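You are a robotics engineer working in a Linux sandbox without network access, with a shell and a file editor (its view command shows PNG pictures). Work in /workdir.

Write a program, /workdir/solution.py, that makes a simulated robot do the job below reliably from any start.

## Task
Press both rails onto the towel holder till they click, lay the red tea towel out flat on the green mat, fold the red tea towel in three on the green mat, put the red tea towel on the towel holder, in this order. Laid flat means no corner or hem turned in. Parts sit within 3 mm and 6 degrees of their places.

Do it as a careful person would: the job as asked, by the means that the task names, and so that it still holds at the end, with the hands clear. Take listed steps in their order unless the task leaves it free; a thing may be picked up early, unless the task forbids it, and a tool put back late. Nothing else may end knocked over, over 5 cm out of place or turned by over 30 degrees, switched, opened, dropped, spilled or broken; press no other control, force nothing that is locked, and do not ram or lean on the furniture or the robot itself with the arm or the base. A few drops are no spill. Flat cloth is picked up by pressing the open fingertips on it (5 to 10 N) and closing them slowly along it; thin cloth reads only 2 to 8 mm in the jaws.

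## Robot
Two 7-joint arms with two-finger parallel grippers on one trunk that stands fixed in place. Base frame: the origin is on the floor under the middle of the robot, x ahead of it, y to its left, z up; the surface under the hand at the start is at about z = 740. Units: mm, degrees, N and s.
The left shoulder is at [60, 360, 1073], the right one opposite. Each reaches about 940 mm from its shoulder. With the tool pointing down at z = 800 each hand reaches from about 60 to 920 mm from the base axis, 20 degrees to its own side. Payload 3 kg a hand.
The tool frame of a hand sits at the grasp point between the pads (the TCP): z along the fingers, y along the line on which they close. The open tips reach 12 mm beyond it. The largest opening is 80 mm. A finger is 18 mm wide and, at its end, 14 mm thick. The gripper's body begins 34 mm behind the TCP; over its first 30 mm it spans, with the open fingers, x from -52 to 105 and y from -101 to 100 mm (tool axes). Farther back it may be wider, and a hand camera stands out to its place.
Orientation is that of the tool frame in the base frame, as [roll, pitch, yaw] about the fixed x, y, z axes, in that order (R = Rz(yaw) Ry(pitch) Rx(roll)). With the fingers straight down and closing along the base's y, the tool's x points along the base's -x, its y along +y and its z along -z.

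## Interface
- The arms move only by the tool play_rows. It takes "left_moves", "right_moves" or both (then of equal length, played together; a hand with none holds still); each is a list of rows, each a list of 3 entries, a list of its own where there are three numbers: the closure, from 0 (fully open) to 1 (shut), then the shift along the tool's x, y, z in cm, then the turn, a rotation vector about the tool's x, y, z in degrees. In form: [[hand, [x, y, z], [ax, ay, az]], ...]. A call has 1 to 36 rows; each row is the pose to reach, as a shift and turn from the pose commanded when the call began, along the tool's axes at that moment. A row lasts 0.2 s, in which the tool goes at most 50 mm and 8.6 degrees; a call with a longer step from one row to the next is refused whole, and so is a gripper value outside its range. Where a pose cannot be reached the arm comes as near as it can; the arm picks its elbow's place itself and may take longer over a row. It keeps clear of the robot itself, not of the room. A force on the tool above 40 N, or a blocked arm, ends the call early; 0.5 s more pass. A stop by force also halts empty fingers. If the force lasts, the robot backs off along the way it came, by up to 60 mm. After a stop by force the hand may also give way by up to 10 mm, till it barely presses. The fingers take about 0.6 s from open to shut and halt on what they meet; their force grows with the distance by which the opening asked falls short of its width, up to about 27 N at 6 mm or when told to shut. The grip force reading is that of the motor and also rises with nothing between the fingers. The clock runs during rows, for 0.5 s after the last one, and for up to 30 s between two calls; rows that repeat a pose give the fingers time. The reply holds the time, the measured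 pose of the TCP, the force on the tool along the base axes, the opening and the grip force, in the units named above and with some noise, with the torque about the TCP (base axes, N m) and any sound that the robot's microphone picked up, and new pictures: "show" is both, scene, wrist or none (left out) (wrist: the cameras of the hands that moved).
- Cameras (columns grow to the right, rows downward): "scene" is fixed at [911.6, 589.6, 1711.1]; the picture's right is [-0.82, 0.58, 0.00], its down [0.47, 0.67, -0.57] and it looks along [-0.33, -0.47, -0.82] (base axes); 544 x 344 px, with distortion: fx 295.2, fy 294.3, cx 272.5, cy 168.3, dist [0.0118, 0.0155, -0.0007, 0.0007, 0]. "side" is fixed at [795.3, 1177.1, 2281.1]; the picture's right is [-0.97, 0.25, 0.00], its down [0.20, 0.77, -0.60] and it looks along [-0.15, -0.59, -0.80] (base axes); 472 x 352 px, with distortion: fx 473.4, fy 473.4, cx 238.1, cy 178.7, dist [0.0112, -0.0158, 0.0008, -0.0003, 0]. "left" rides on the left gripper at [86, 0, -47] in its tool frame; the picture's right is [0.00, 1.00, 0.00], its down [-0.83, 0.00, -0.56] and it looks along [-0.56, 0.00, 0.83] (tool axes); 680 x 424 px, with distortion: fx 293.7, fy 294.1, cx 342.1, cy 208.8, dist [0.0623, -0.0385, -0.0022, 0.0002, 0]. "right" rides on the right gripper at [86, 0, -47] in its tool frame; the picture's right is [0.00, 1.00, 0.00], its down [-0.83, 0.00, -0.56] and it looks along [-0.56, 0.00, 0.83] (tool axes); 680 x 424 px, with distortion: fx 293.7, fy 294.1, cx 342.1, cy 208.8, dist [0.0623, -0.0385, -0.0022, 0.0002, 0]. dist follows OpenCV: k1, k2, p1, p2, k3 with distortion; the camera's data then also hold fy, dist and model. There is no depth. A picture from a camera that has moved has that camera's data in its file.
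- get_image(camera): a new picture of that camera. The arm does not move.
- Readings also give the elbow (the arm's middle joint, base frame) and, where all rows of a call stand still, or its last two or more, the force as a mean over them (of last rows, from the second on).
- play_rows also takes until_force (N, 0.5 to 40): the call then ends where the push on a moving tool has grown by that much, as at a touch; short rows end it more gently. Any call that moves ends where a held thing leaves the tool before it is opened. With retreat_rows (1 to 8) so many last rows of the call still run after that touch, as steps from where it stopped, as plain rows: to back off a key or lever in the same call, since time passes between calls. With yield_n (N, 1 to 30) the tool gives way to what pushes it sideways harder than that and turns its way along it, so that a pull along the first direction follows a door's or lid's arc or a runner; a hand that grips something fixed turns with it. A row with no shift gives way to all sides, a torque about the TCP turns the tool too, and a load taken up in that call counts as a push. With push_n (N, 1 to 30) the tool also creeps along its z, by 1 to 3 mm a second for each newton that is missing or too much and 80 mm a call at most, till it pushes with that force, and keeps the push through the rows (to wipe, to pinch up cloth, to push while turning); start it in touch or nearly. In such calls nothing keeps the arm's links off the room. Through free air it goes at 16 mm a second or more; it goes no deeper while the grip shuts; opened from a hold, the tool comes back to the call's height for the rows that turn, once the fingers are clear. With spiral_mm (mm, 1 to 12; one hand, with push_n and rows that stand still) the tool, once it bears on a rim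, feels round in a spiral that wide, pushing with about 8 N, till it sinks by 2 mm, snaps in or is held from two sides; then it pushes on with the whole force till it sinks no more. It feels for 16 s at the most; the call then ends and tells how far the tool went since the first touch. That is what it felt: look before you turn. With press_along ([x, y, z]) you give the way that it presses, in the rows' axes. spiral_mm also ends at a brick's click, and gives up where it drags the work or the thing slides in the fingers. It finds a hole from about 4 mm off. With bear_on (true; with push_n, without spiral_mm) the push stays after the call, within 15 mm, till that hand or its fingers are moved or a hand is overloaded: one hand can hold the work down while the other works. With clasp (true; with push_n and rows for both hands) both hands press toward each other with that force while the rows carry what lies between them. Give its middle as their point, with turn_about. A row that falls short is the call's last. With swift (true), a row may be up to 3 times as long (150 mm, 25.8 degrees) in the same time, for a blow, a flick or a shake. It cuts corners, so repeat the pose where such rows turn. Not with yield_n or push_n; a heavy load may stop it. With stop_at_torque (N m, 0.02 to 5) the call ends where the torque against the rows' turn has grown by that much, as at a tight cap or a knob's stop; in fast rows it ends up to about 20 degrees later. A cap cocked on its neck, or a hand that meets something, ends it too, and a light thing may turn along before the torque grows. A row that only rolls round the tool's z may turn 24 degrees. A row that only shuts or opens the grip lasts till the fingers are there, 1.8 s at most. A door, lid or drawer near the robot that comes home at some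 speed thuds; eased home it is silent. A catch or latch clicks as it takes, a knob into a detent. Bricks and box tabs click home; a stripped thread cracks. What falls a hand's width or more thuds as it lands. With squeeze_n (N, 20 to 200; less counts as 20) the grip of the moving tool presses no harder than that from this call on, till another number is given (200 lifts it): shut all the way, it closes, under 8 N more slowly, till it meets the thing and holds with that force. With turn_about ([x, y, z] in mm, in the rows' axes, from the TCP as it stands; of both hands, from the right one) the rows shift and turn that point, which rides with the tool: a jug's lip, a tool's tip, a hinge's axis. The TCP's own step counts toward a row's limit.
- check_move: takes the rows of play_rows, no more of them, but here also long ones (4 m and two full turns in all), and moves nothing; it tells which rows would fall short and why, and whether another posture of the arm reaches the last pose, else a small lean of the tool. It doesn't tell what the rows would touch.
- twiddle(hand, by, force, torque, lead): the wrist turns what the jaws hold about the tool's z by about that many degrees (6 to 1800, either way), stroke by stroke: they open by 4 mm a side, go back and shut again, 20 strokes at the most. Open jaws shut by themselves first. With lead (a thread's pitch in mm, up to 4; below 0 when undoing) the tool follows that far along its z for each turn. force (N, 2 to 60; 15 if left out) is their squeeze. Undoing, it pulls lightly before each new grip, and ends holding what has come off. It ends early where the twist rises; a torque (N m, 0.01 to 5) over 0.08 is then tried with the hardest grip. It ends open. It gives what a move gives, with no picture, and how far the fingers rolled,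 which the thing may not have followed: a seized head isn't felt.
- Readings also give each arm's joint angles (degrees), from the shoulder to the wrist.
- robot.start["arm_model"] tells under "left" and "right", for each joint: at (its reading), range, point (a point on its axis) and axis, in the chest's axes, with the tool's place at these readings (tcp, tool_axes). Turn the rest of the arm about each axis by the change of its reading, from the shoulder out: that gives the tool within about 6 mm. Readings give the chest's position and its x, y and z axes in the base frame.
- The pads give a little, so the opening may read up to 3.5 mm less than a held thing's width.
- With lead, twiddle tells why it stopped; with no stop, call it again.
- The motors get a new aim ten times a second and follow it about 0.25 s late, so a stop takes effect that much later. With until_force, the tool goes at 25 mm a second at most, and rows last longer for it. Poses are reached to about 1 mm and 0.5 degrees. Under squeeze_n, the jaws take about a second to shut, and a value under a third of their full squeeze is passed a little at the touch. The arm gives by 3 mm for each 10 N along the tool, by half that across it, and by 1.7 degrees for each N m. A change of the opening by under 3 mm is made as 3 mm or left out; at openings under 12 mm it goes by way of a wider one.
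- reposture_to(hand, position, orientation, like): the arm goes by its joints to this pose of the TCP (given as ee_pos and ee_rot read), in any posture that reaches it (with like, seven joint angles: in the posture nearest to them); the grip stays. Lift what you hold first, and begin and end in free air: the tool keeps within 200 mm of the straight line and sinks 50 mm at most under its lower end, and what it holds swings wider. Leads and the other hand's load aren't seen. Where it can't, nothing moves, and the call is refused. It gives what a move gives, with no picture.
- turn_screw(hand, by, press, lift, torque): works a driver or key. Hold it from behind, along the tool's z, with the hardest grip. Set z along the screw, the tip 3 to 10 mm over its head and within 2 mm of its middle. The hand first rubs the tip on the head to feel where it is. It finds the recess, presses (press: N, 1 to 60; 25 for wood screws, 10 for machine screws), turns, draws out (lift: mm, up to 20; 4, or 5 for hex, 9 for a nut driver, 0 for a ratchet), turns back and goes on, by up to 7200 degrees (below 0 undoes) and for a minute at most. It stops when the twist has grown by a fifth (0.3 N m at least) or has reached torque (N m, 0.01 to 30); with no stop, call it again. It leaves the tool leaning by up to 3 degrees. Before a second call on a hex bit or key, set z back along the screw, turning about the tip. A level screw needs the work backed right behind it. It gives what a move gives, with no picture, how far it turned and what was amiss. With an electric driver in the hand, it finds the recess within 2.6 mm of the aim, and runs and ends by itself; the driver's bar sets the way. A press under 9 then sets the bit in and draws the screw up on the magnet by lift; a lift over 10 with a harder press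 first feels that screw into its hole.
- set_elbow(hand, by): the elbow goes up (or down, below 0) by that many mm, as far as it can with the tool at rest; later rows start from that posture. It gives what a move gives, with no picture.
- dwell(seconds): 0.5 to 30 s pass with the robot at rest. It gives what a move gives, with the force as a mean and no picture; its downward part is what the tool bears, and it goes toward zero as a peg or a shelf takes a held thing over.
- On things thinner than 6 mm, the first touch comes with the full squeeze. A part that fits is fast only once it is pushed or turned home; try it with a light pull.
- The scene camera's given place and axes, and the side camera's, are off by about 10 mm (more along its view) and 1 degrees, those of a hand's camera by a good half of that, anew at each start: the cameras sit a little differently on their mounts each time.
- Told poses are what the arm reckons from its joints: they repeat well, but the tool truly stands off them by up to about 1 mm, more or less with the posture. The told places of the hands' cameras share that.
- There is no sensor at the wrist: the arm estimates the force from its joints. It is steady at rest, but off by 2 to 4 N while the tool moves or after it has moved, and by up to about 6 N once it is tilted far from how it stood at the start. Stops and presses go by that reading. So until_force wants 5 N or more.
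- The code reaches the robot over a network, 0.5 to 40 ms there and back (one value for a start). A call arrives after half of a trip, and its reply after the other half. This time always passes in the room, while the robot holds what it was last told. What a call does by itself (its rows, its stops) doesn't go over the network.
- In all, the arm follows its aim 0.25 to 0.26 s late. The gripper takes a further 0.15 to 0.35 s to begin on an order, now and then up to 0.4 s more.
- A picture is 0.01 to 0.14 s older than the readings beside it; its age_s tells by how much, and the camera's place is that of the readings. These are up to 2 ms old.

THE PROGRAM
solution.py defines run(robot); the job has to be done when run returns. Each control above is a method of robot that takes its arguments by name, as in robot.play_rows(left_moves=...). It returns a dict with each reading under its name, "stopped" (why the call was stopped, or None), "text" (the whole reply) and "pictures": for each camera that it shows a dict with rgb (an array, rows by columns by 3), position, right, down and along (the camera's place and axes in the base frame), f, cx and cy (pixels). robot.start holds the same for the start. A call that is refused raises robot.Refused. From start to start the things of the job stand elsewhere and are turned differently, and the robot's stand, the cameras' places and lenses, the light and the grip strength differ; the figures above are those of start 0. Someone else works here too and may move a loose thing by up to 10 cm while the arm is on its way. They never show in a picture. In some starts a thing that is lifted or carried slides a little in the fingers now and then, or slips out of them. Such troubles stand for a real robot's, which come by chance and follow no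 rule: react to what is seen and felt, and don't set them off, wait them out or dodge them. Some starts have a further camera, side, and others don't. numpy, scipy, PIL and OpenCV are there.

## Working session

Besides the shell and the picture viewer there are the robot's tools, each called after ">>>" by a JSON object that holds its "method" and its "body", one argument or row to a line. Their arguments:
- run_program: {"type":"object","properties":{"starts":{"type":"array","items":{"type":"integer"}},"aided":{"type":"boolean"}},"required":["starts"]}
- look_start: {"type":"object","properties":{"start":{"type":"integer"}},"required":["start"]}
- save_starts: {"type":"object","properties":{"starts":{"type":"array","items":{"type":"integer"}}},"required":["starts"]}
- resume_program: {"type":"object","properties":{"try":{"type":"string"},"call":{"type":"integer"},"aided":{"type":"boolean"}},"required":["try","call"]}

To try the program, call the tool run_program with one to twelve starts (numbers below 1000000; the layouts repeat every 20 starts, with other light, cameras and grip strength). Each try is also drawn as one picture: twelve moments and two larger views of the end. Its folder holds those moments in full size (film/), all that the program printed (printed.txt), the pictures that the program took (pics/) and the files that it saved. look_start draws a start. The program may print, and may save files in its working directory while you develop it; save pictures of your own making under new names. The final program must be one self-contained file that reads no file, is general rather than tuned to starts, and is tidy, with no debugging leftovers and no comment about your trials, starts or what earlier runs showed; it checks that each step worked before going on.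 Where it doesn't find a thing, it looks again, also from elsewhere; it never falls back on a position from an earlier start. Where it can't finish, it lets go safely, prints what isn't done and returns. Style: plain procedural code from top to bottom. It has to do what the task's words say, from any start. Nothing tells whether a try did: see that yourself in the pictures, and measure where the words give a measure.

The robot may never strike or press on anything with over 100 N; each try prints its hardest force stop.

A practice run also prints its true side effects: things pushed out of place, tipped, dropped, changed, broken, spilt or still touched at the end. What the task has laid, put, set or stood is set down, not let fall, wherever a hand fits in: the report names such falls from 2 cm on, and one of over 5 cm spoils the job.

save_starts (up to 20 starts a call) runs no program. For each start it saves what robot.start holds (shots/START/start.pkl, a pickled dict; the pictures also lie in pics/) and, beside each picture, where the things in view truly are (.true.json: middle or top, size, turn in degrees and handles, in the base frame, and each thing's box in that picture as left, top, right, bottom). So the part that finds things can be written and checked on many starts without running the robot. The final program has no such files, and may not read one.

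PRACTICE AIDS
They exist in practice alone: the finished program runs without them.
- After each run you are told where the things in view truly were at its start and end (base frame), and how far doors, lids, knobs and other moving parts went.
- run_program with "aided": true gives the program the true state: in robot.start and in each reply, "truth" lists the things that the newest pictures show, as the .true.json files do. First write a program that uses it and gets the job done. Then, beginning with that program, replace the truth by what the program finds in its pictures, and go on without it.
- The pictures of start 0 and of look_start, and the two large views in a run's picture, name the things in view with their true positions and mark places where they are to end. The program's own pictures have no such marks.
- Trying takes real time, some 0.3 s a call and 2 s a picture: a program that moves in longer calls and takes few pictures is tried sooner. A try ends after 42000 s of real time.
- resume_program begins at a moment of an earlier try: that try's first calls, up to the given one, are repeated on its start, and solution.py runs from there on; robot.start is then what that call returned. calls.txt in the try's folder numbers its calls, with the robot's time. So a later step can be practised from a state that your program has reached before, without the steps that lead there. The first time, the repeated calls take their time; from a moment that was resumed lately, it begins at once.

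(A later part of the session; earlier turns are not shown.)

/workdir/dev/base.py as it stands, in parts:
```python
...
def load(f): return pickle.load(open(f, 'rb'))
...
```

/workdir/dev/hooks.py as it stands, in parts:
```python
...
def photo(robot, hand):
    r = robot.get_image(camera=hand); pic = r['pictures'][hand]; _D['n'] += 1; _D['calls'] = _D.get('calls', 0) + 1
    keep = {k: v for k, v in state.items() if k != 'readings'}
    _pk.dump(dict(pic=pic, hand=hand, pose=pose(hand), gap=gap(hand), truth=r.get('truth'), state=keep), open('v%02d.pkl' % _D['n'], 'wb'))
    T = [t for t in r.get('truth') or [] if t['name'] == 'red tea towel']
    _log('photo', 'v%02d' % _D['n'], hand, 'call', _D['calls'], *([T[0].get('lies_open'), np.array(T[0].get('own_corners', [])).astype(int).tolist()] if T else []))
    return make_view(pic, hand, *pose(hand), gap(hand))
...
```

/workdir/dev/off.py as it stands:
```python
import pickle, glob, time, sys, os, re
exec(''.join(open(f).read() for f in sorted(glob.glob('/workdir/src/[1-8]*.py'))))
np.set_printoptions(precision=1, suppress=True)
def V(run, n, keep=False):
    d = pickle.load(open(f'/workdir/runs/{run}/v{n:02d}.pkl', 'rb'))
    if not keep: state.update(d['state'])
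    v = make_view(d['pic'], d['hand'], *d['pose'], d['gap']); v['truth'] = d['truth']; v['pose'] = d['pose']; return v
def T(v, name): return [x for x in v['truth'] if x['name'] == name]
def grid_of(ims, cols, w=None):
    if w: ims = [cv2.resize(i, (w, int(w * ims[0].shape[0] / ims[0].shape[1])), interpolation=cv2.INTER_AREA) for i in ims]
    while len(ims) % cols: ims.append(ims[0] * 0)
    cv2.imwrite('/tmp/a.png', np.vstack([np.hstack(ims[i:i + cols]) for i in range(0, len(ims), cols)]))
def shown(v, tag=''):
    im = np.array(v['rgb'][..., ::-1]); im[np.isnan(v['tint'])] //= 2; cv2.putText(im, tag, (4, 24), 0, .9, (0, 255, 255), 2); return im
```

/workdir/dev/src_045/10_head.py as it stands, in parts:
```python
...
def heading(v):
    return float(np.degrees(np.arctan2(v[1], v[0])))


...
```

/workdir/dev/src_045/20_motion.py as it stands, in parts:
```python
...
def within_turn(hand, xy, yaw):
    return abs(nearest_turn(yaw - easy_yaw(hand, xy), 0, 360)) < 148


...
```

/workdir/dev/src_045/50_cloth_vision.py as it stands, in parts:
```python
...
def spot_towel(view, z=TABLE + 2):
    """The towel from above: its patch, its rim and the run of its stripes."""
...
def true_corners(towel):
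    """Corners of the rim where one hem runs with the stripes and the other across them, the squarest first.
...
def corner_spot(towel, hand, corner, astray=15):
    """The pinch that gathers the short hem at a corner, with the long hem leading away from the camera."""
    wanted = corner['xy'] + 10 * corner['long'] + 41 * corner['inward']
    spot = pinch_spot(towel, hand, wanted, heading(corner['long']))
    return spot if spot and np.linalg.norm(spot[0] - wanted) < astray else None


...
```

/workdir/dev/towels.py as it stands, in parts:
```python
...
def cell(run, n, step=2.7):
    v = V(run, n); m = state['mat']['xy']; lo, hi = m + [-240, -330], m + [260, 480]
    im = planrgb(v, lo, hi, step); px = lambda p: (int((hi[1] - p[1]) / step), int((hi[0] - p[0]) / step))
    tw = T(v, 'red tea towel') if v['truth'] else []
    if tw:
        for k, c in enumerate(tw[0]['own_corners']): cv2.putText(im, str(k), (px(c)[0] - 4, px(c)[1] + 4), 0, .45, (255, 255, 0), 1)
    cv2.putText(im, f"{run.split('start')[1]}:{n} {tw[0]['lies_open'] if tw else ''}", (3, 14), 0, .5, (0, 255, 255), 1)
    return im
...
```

```bash
cd /workdir; cat > dev/cells.py <<'E'
# cells.py run cols step start:n,n,... 
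import sys; B=sys.argv[1:]
src=open('/workdir/dev/towels.py').read().split("if __name__")[0]; exec(src)
ims=[]
for a in B[3:]:
    s,ns=a.split(':')
    for n in ns.split(','):
        for k in (range(int(n.split('-')[0]),int(n.split('-')[1])+1) if '-' in n else [int(n)]): ims.append(cell(f'{B[0]}_start{s}',k,float(B[2])))
grid_of(ims,int(B[1]))
E
python3 dev/cells.py 045 4 1.8 41:48,49 50:57,58 53:27,28,39,40 59:28,29 42:41,42 49:62,63 58:38,39
for s in 41 50 53 59 42 49 58; do echo == $s; awk '/> fold_towel/{f=1} f{print} /< lies_folded/{f=0}' runs/045_start$s/log.txt | grep -E 'pinch \(|! call|photo|> hang|< hang' | sed -E 's/stopped in row . \((right|left) hand\): the force on the tool changed by as much as was asked; the//; s/  +/ /g' | cut -c1-220; done
```

```text
== 41
 517.5 5003 > pinch ({right:([482.5, 119.0] -0.93) left:([730.0, 117.5] 179.1)})
 532.2 5102 ! call 253 {'push_n': 8} r [479.8, 119.5, 755.6] F[1.5, -1.2, 8.5] w3.1 l [732.0, 117.3, 755.5] F[-1.6, 2.0, 9.0] w2.7 miss 1 []
 533.1 5111 > hang ({left:-90 right:90} [669.5, 125.5] 1060.0 140.0)
 538.3 5165 ! call 256 {'until_force': 5} l [668.2, 254.1, 1059.8] F[0.7, -1.5, -0.4] w2.7 r [668.9, -3.4, 1060.9] F[-0.5, -0.7, 0.9] w3.1 miss 11 c []
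 538.3 5165 < hang 125.8 w 2.7 3.1
 550.9 5258 photo v49 left call 261 0.41 [[666, -8, 744], [657, 252, 754], [483, 262, 747], [495, -3, 741]]
== 50
 609.1 5748 > pinch ({left:([392.7, -133.1] 1.01) right:([631.2, -130.1] -179.0)})
 623.9 5824 ! call 291 {'push_n': 8} l [391.0, -134.4, 758.4] F[-1.6, -1.4, 8.7] w2.3 r [633.3, -129.9, 753.4] F[-3.2, 1.5, 8.1] w2.8 miss 3 []
 624.8 5832 > hang ({left:-90 right:90} [620.0, 26.4] 1060.0 140.0)
 630.1 5882 ! call 294 {'until_force': 5} l [619.6, 157.1, 1061.0] F[0.1, -2.5, 0.8] w1.8 r [619.7, -104.8, 1060.6] F[-1.7, 3.7, 1.5] w2.8 miss 9 c []
 630.1 5882 < hang 128.0 w 1.8 2.8
 643.1 5970 photo v58 left call 298 0.4 [[635, 145, 743], [607, -128, 741], [442, -93, 760], [464, 143, 741]]
== 53
 213.1 1567 > pinch ({left:([373.1, -77.9] -1.76) right:([629.6, -85.4] 178.2)})
 228.8 1688 ! call 112 {'push_n': 8} l [373.1, -78.9, 754.9] F[-1.8, 2.1, 7.8] w3.0 r [631.3, -85.1, 754.4] F[-0.9, -1.2, 7.7] w3.1 miss 1 []
 229.7 1702 > hang ({left:-90 right:90} [620.0, 75.6] 1060.0 140.0)
 234.7 1777 ! call 115 {'until_force': 5} l [620.7, 205.7, 1060.5] F[0.2, 1.2, 0.2] w2.9 r [619.6, -55.8, 1059.8] F[0.6, 0.2, -0.6] w2.9 miss 10 []
 234.7 1777 < hang 127.8 w 2.9 2.9
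 245.6 1899 ! call 118 {} l [586.3, 106.1, 1056.8] F[1.1, 2.5, 1.1] w13.9 r [457.8, -291.0, 999.7] F[0.8, 0.4, -1.6] w13.9 miss 115 stopped in row 13 (right hand): the arm was blocked; the commanded pose is now the measu
 247.2 1906 photo v28 left call 120 0.43 [[434, 214, 741], [433, -55, 742], [615, -58, 741], [615, 212, 741]]
 385.5 3057 > pinch ({right:([409.1, 61.6] 1.81) left:([662.6, 70.6] -178.2)})
 400.2 3191 ! call 186 {'push_n': 8} r [409.4, 62.8, 754.6] F[0.8, -0.7, 8.1] w3.1 l [666.4, 69.5, 756.3] F[-0.2, 0.2, 9.6] w3.1 miss 2 []
 401.1 3213 > hang ({left:-90 right:90} [620.0, 75.6] 1060.0 140.0)
 406.0 3277 ! call 189 {'until_force': 5} l [619.5, 206.7, 1060.3] F[-0.7, 1.3, -0.4] w2.9 r [620.5, -54.7, 1060.4] F[1.0, 1.1, -0.6] w3.0 miss 10 c []
 406.0 3277 < hang 127.7 w 2.9 3.0
 418.1 3450 photo v40 left call 193 0.4 [[612, -64, 741], [618, 195, 741], [438, 204, 741], [438, -62, 748]]
== 59
 252.8 2080 > pinch ({left:([430.3, -122.7] -1.95) right:([682.3, -130.2] 178.1)})
 267.5 2195 ! call 125 {'push_n': 8} l [428.3, -123.4, 755.6] F[-1.3, -0.5, 7.8] w3.2 r [683.2, -129.8, 754.3] F[-1.0, 1.0, 7.7] w3.2 miss 2 []
 268.5 2207 > hang ({left:-90 right:90} [620.3, 26.3] 1060.0 140.0)
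 273.3 2273 ! call 128 {'until_force': 5} l [618.3, 157.0, 1060.1] F[-0.5, 0.0, -0.9] w2.9 r [620.1, -101.9, 1059.3] F[-0.2, -0.8, 1.1] w3.2 miss 12 c []
 273.3 2273 < hang 126.5 w 2.9 3.2
 284.8 2384 photo v29 left call 132 0.41 [[440, 168, 757], [438, -93, 748], [611, -112, 741], [609, 162, 741]]
== 42
 387.9 3276 > pinch ({left:([426.7, -120.2] -1.34) right:([677.2, -129.2] 178.7)})
 402.7 3431 ! call 192 {'push_n': 8} l [425.1, -121.4, 755.7] F[-1.1, 0.4, 6.7] w2.9 r [679.0, -128.7, 753.8] F[0.1, 1.0, 7.5] w3.0 miss 2 []
 403.6 3448 > hang ({left:-90 right:90} [620.0, 25.8] 1060.0 140.0)
 408.6 3551 ! call 195 {'until_force': 5} l [619.6, 154.7, 1059.7] F[-1.1, -2.1, -0.4] w2.7 r [619.8, -103.9, 1061.1] F[-0.6, 2.5, -1.0] w2.9 miss 11 []
 408.6 3551 < hang 126.3 w 2.7 2.9
 420.3 3745 photo v42 left call 199 0.35 [[463, -105, 748], [473, 169, 743], [611, 166, 742], [619, -101, 741]]
== 49
 648.5 5968 > pinch ({left:([324.5, -179.9] -2.7) right:([575.0, -188.9] 177.3)})
 663.4 6034 ! call 303 {'push_n': 8} l [324.2, -180.6, 754.5] F[1.5, 1.7, 8.5] w3.0 r [576.3, -188.1, 753.7] F[-1.5, 1.8, 9.0] w3.0 miss 3 []
 664.3 6041 > hang ({left:-90 right:90} [619.0, -24.9] 1060.0 140.0)
 669.6 6078 ! call 306 {'until_force': 5} l [618.0, 104.6, 1060.4] F[-0.7, -2.7, -0.3] w3.0 r [619.7, -153.3, 1059.4] F[0.9, 3.3, -0.3] w3.0 miss 12 c []
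 669.6 6078 < hang 126.0 w 3.0 3.0
 681.2 6147 photo v63 left call 310 0.35 [[614, -165, 741], [633, 101, 741], [485, 120, 757], [463, -149, 743]]
== 58
 357.2 2789 > pinch ({left:([281.8, -124.4] -0.63) right:([536.8, -127.4] 179.4)})
 372.2 2865 ! call 177 {'push_n': 8} l [282.9, -124.8, 754.5] F[-0.4, 2.6, 8.2] w3.4 r [539.3, -127.0, 754.4] F[-0.3, 1.3, 7.7] w3.1 miss 2 []
 373.1 2873 > hang ({left:-90 right:90} [570.3, 26.1] 1060.0 140.0)
 378.3 2924 ! call 180 {'until_force': 5} l [570.5, 156.0, 1061.6] F[-0.8, -1.2, -0.8] w3.1 r [569.9, -104.8, 1059.6] F[-0.1, 0.1, -0.5] w2.7 miss 10 c []
 378.3 2924 < hang 127.4 w 3.1 2.7
 389.6 3010 photo v39 left call 184 0.35 [[420, -107, 745], [437, 168, 743], [583, 153, 747], [565, -114, 741]]
```

View /tmp/a.png

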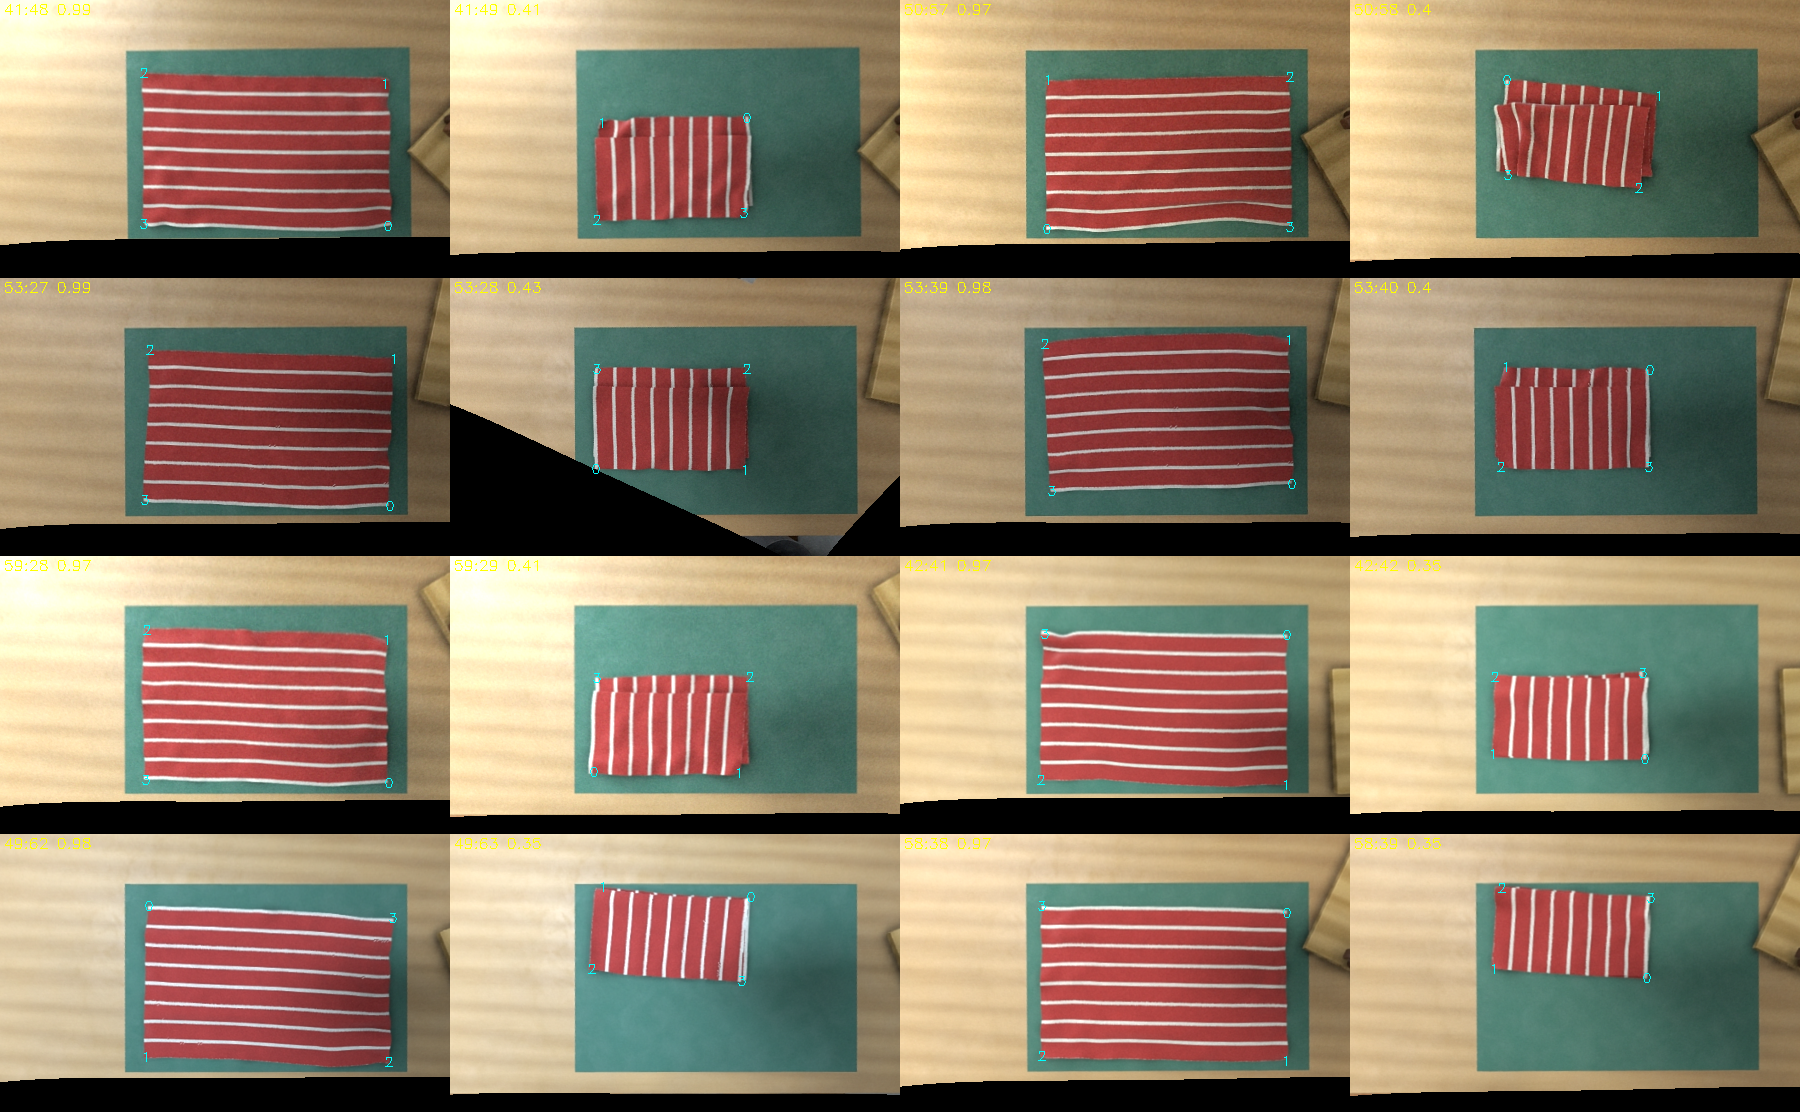

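```bash
cd /workdir; python3 dev/cells.py 045 6 2.6 44:15-50
```

```text
(no output)
```

View /tmp/a.png

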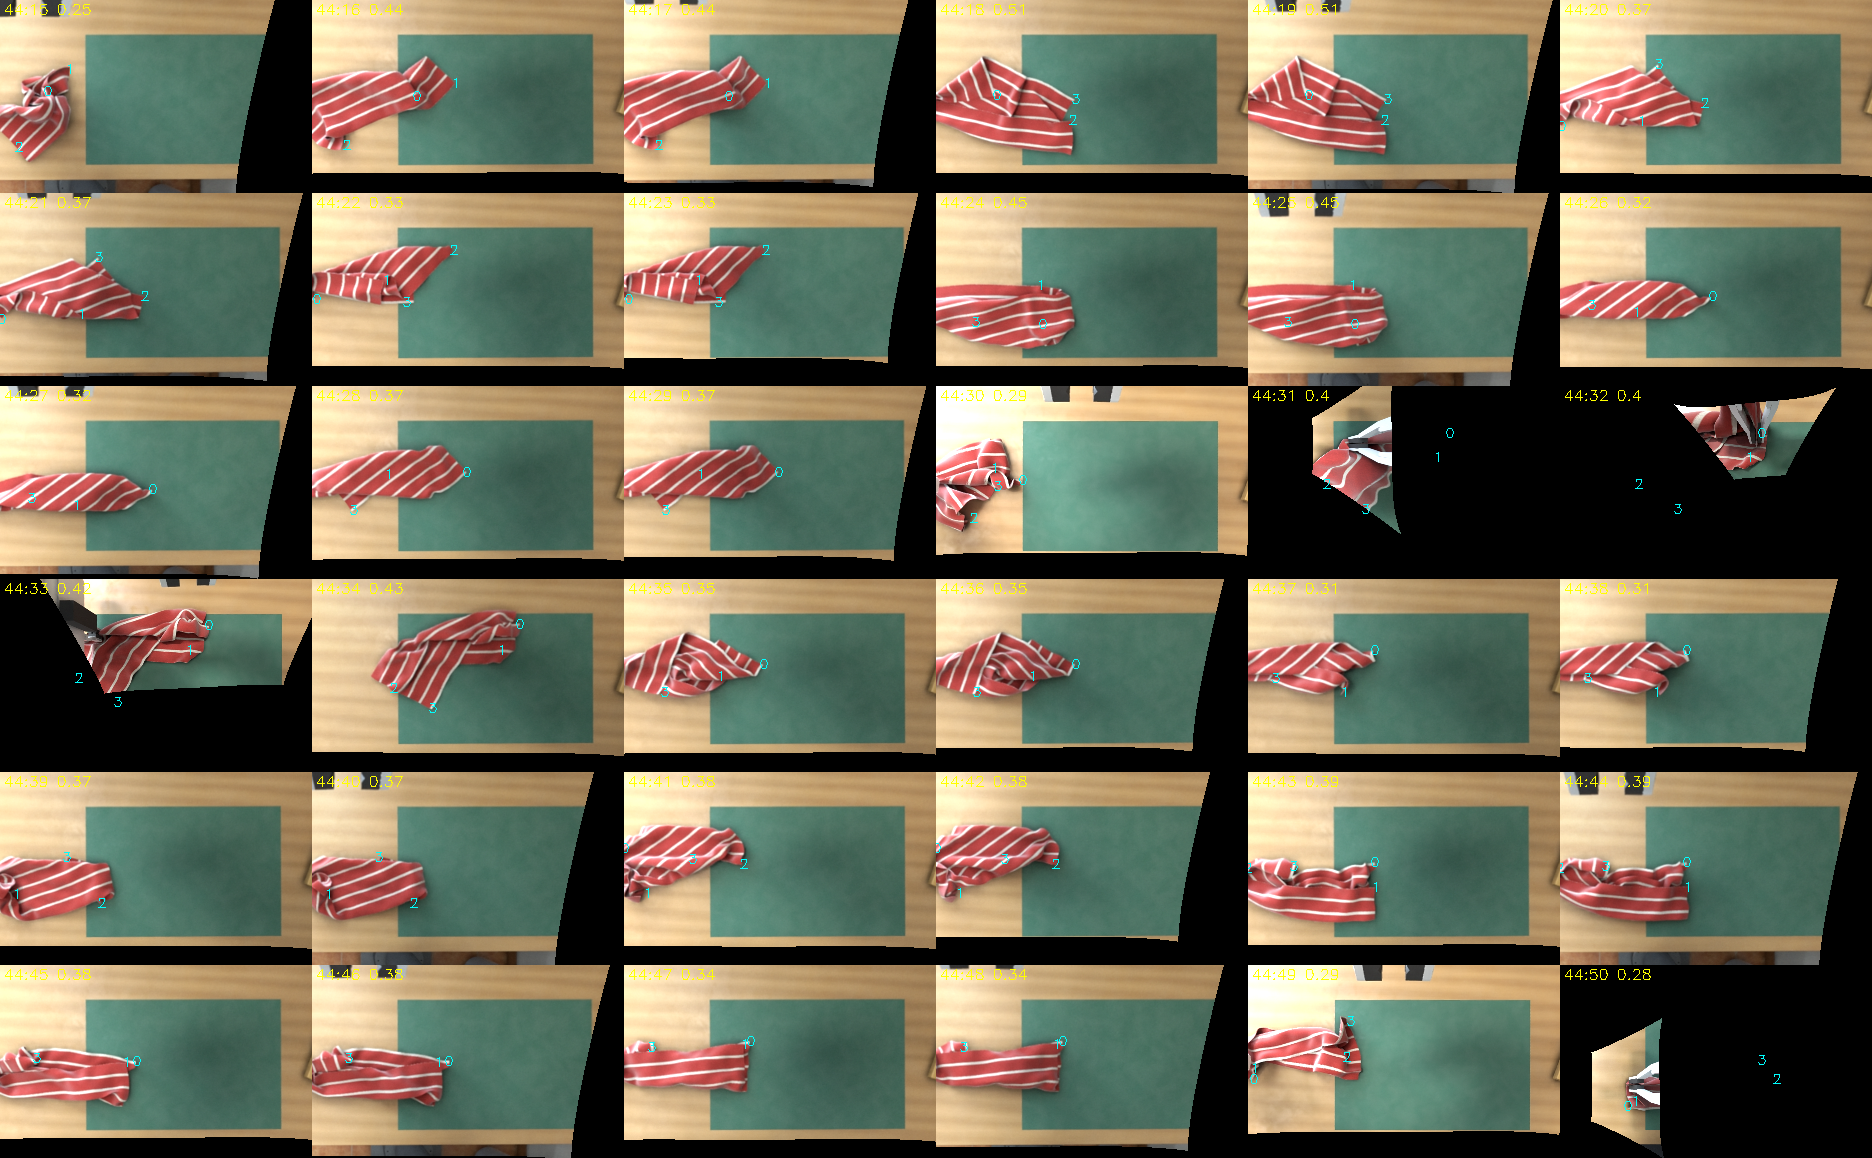

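```bash
cd /workdir; cat > /tmp/z.py <<'E'
exec(open('/workdir/dev/off.py').read())
from collections import Counter
C=Counter(); LL=[]
for f in sorted(glob.glob('/workdir/runs/045_*/log.txt')):
    run=f.split('/')[-2]; L=open(f).read().splitlines(); n=None; prevT=False
    for i,l in enumerate(L):
        m=re.search(r'photo v(\d+)',l)
        if m: n=int(m.group(1))
        if '< hang_and_trail' in l: prevT=True
        if '> hang_and_lay' in l or '> fold' in l or '> draw_hem' in l: prevT=False
        if '> take_other_end' in l and '> hang_and_lay' in ' '.join(L[max(0,i-14):i]) or '> take_other_end' in l and 'LANDED' in ' '.join(L[max(0,i-6):i]):
            j=next(k for k in range(i,len(L)) if '< take_other_end' in L[k] or k==len(L)-1)
            LL.append((run.split('start')[1],n+1,'None)' not in L[j]))
        if '> open_out' in l and prevT:
            v=V(run,n); t=spot_towel(v); TC=np.array(T(v,'red tea towel')[0]['own_corners'])[:,:2]
            tip=t['rim'][t['rim'][:,1].argmin()]
            attip=np.linalg.norm(TC-tip,axis=1).min()<20
            cs=true_corners(t); real=[c for c in cs if np.linalg.norm(TC-c['xy'],axis=1).min()<16]
            why=[]
            for c in real:
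                w=c['xy']+10*c['long']+41*c['inward']
                why.append('ok' if corner_spot(t,'left',c) else 'turn' if not within_turn('left',w,heading(c['long'])) else 'nofit')
            C['all']+=1; C['attip']+=attip; C['real found']+=bool(real); C['false found']+=len(cs)>len(real); C['any ok']+='ok' in why; C['turn only']+='turn' in why and 'ok' not in why; C['nofit only']+=set(why)=={'nofit'}; C['attip none']+=attip and not real
print(C); print(' '.join('%s:%d%s'%(a,b,'+' if c else '-') for a,b,c in LL)); pickle.dump(LL,open('/tmp/LL.pkl','wb'))
E
python3 /tmp/z.py; python3 dev/cells.py 045 6 2.6 $(python3 -c "
import pickle
print(' '.join('%s:%d'%(a,b) for a,b,c in pickle.load(open('/tmp/LL.pkl','rb'))))")
```

```text
Counter({'all': 124, 'attip': np.int64(79), 'real found': 62, 'false found': 62, 'any ok': 35, 'attip none': np.int64(29), 'turn only': 26, 'nofit only': 1})
40:24- 40:29- 40:37- 40:55+ 41:54- 41:70+ 42:37+ 44:33- 44:52- 44:63- 46:26+ 46:47+ 46:77- 47:27+ 49:37+ 49:53- 50:35- 50:46+ 50:63- 52:19- 52:27- 53:18- 53:33+ 53:45- 53:50- 53:69+ 58:29- 59:24+ 59:34- 59:44- 59:66- 59:71-
```

View /tmp/a.png

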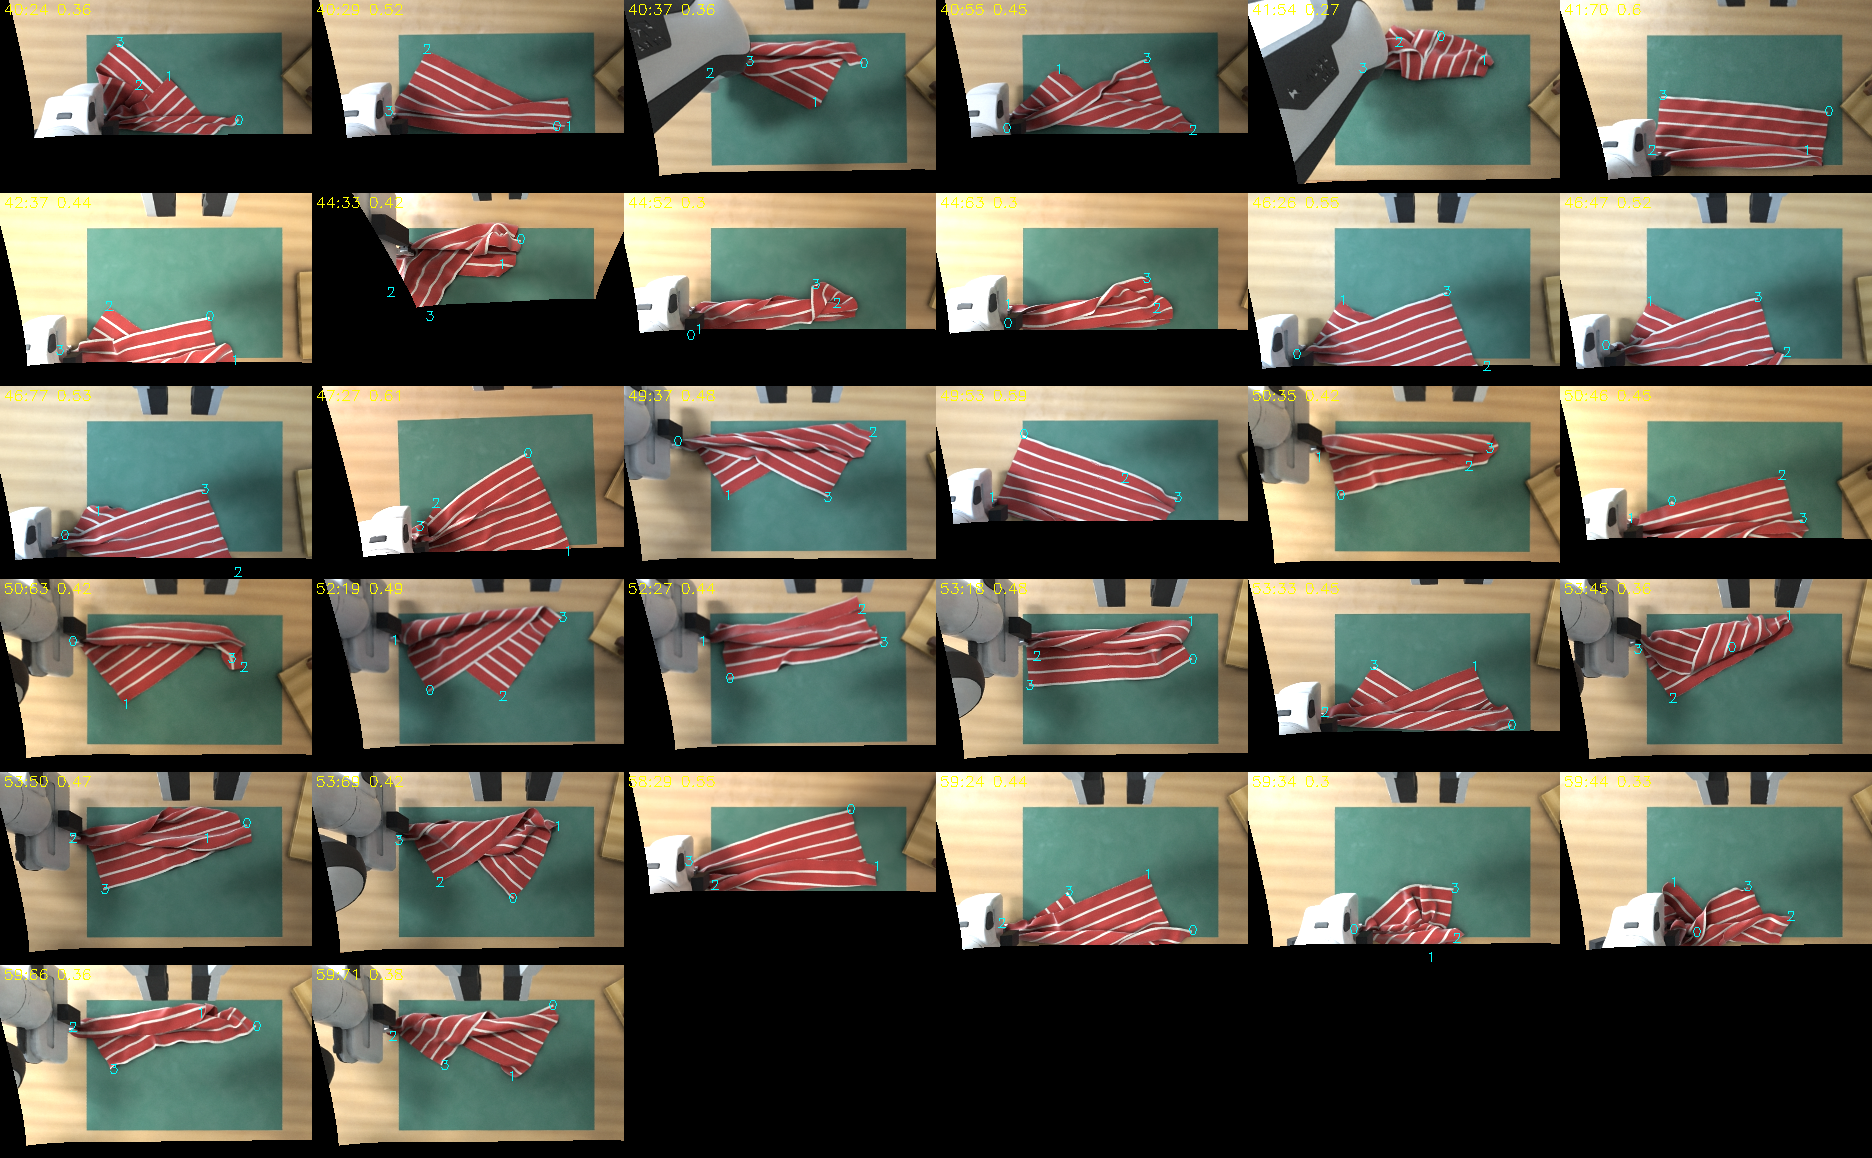

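```bash
cd /workdir; python3 dev/cells.py 045 6 2.6 42:19,22,25,28,31,33 46:29,32,35,38,41,43 46:50,53,54,55,58,60 46:63,64,67,70,71 47:30,33,36,39,42,43 40:58,61,62,65,68,69,70 49:30,33,40,43,44,47,49,57,60 41:43,44,73,76,77 50:49,50,53 52:33,36,40,43
```

```text
(no output)
```

View /tmp/a.png

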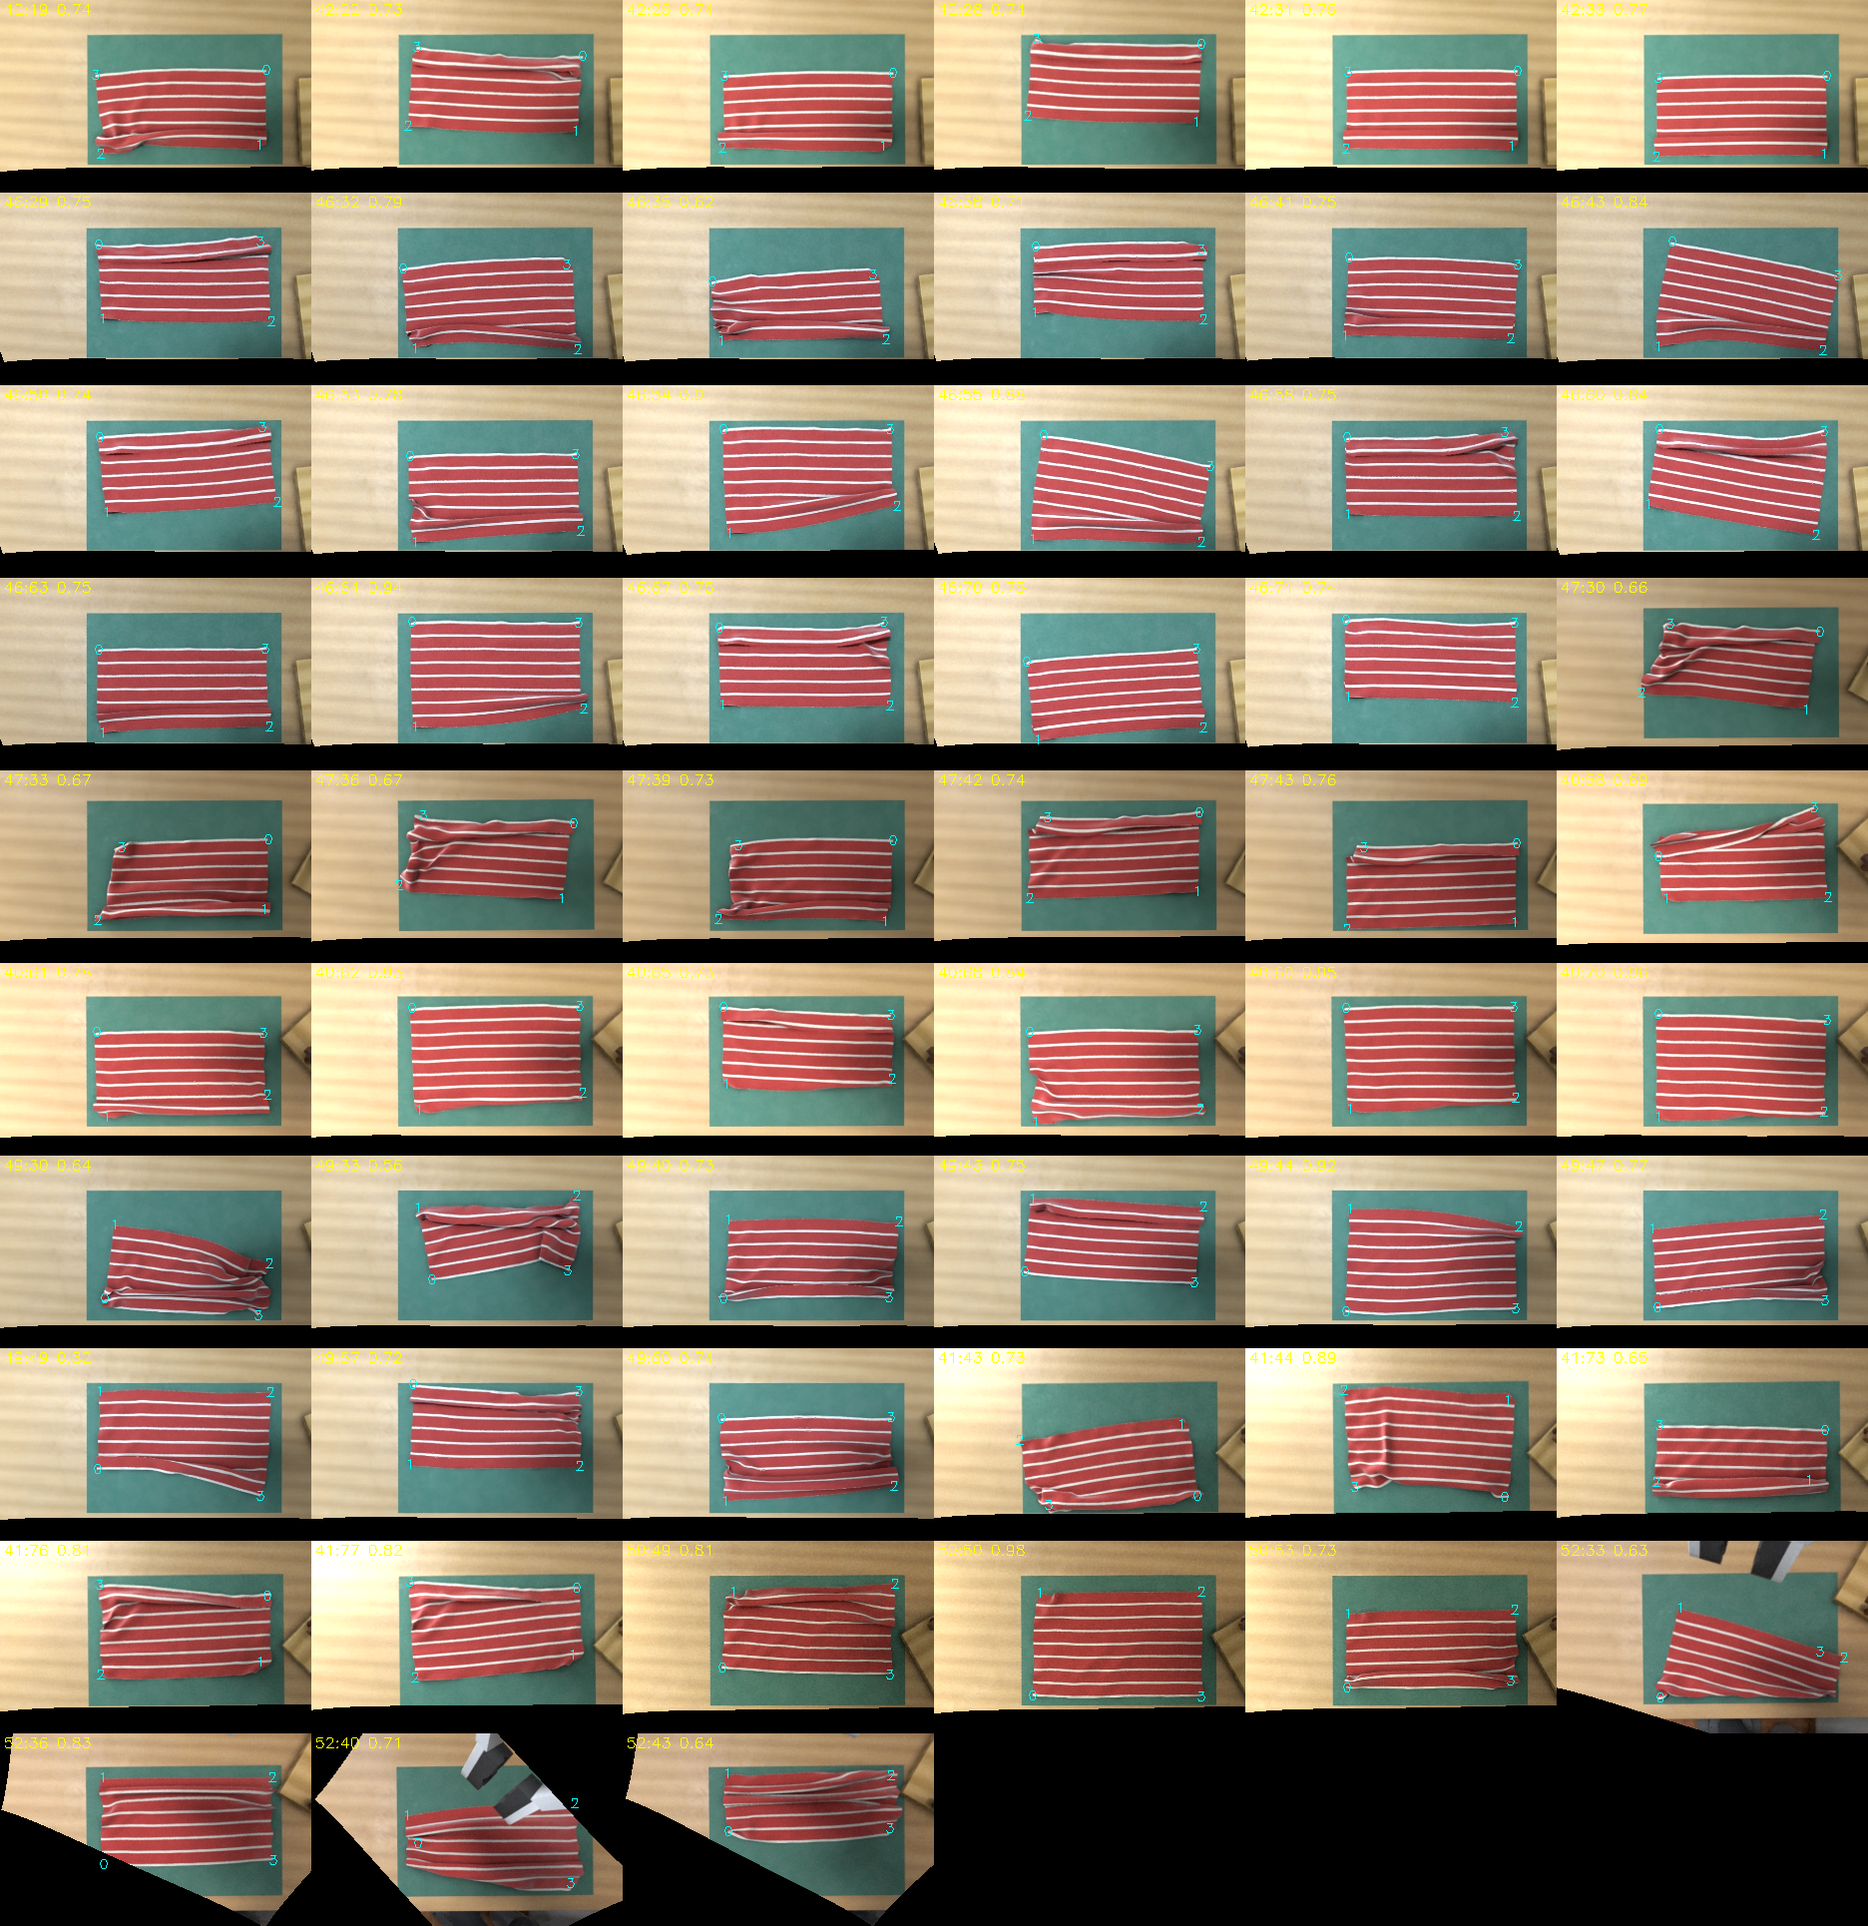

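```bash
cd /workdir; cat > dev/landed.py <<'E'
# landed.py run cols start:n,...   n = number of the look after the lay
exec(open('/workdir/dev/off.py').read())
ims=[]
for a in sys.argv[3:]:
    s,ns=a.split(':'); run=f'{sys.argv[1]}_start{s}'
    for n in map(int,ns.split(',')):
        l,r,c=(V(run,n-k) for k in (2,1,0)); TC=lambda v:np.array(T(v,'red tea towel')[0]['own_corners'])
        row=np.hstack([np.array(v['rgb'][...,::-1])[230:424,190:490] for v in (l,r)])
        cv2.putText(row,'%s:%d %.2f'%(s,n,T(c,'red tea towel')[0]['lies_open']),(4,20),0,.7,(0,255,255),2); ims.append(row)
        print(s,n,'hands',l['pose'][0].round(),r['pose'][0].round(),'landed x',np.sort(TC(l)[:,0]),'after',np.sort(TC(c)[:,0]),T(c,'red tea towel')[0]['lies_open'])
grid_of(ims,int(sys.argv[2]))
E
python3 dev/landed.py 045 3 42:22,25,28,31,40 46:41,53,63,70 49:43,60 40:61,68 53:26,36 59:27 41:47 58:33
```

```text
42 22 hands [670. 161. 757.] [ 669. -269.  756.] landed x [487. 498. 687. 697.] after [488. 502. 682. 705.] 0.73
42 25 hands [470. 162. 757.] [ 469. -269.  758.] landed x [451. 456. 632. 641.] after [444. 450. 632. 639.] 0.74
42 28 hands [670. 159. 756.] [ 670. -266.  757.] landed x [494. 496. 686. 695.] after [511. 526. 713. 726.] 0.74
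42 31 hands [470. 160. 756.] [ 471. -271.  757.] landed x [451. 457. 641. 646.] after [441. 449. 642. 645.] 0.75
42 40 hands [671. 146. 764.] [ 669. -256.  756.] landed x [454. 497. 672. 686.] after [460. 506. 702. 718.] 0.83
46 41 hands [520. 113. 757.] [ 523. -321.  761.] landed x [503. 503. 695. 708.] after [499. 508. 693. 710.] 0.75
46 53 hands [522. 107. 757.] [ 521. -315.  756.] landed x [490. 500. 695. 701.] after [472. 500. 694. 701.] 0.78
46 63 hands [522. 110. 756.] [ 521. -320.  756.] landed x [490. 500. 694. 696.] after [476. 493. 693. 696.] 0.75
46 70 hands [522. 106. 756.] [ 520. -314.  757.] landed x [484. 490. 694. 695.] after [458. 489. 660. 696.] 0.75
49 43 hands [568. 107. 756.] [ 569. -318.  756.] landed x [393. 397. 586. 587.] after [397. 425. 595. 617.] 0.75
49 60 hands [376. 106. 757.] [ 375. -315.  758.] landed x [352. 363. 547. 547.] after [331. 368. 546. 548.] 0.74
40 61 hands [374. 207. 758.] [ 376. -213.  757.] landed x [351. 388. 543. 545.] after [323. 381. 543. 544.] 0.78
40 68 hands [374. 202. 758.] [ 376. -209.  757.] landed x [345. 373. 547. 550.] after [311. 344. 544. 549.] 0.84
53 26 hands [619. 185. 756.] [ 618. -196.  756.] landed x [427. 448. 634. 655.] after [426. 450. 667. 684.] 0.86
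53 36 hands [619. 213. 756.] [ 620. -221.  759.] landed x [428. 462. 627. 633.] after [428. 462. 644. 666.] 0.85
59 27 hands [670. 155. 757.] [ 671. -262.  758.] landed x [476. 495. 670. 687.] after [474. 496. 700. 719.] 0.84
41 47 hands [720. 256. 758.] [ 719. -165.  757.] landed x [528. 545. 737. 745.] after [547. 574. 774. 775.] 0.78
58 33 hands [560. 153. 756.] [ 561. -260.  757.] landed x [387. 391. 577. 583.] after [385. 393. 605. 612.] 0.77
```

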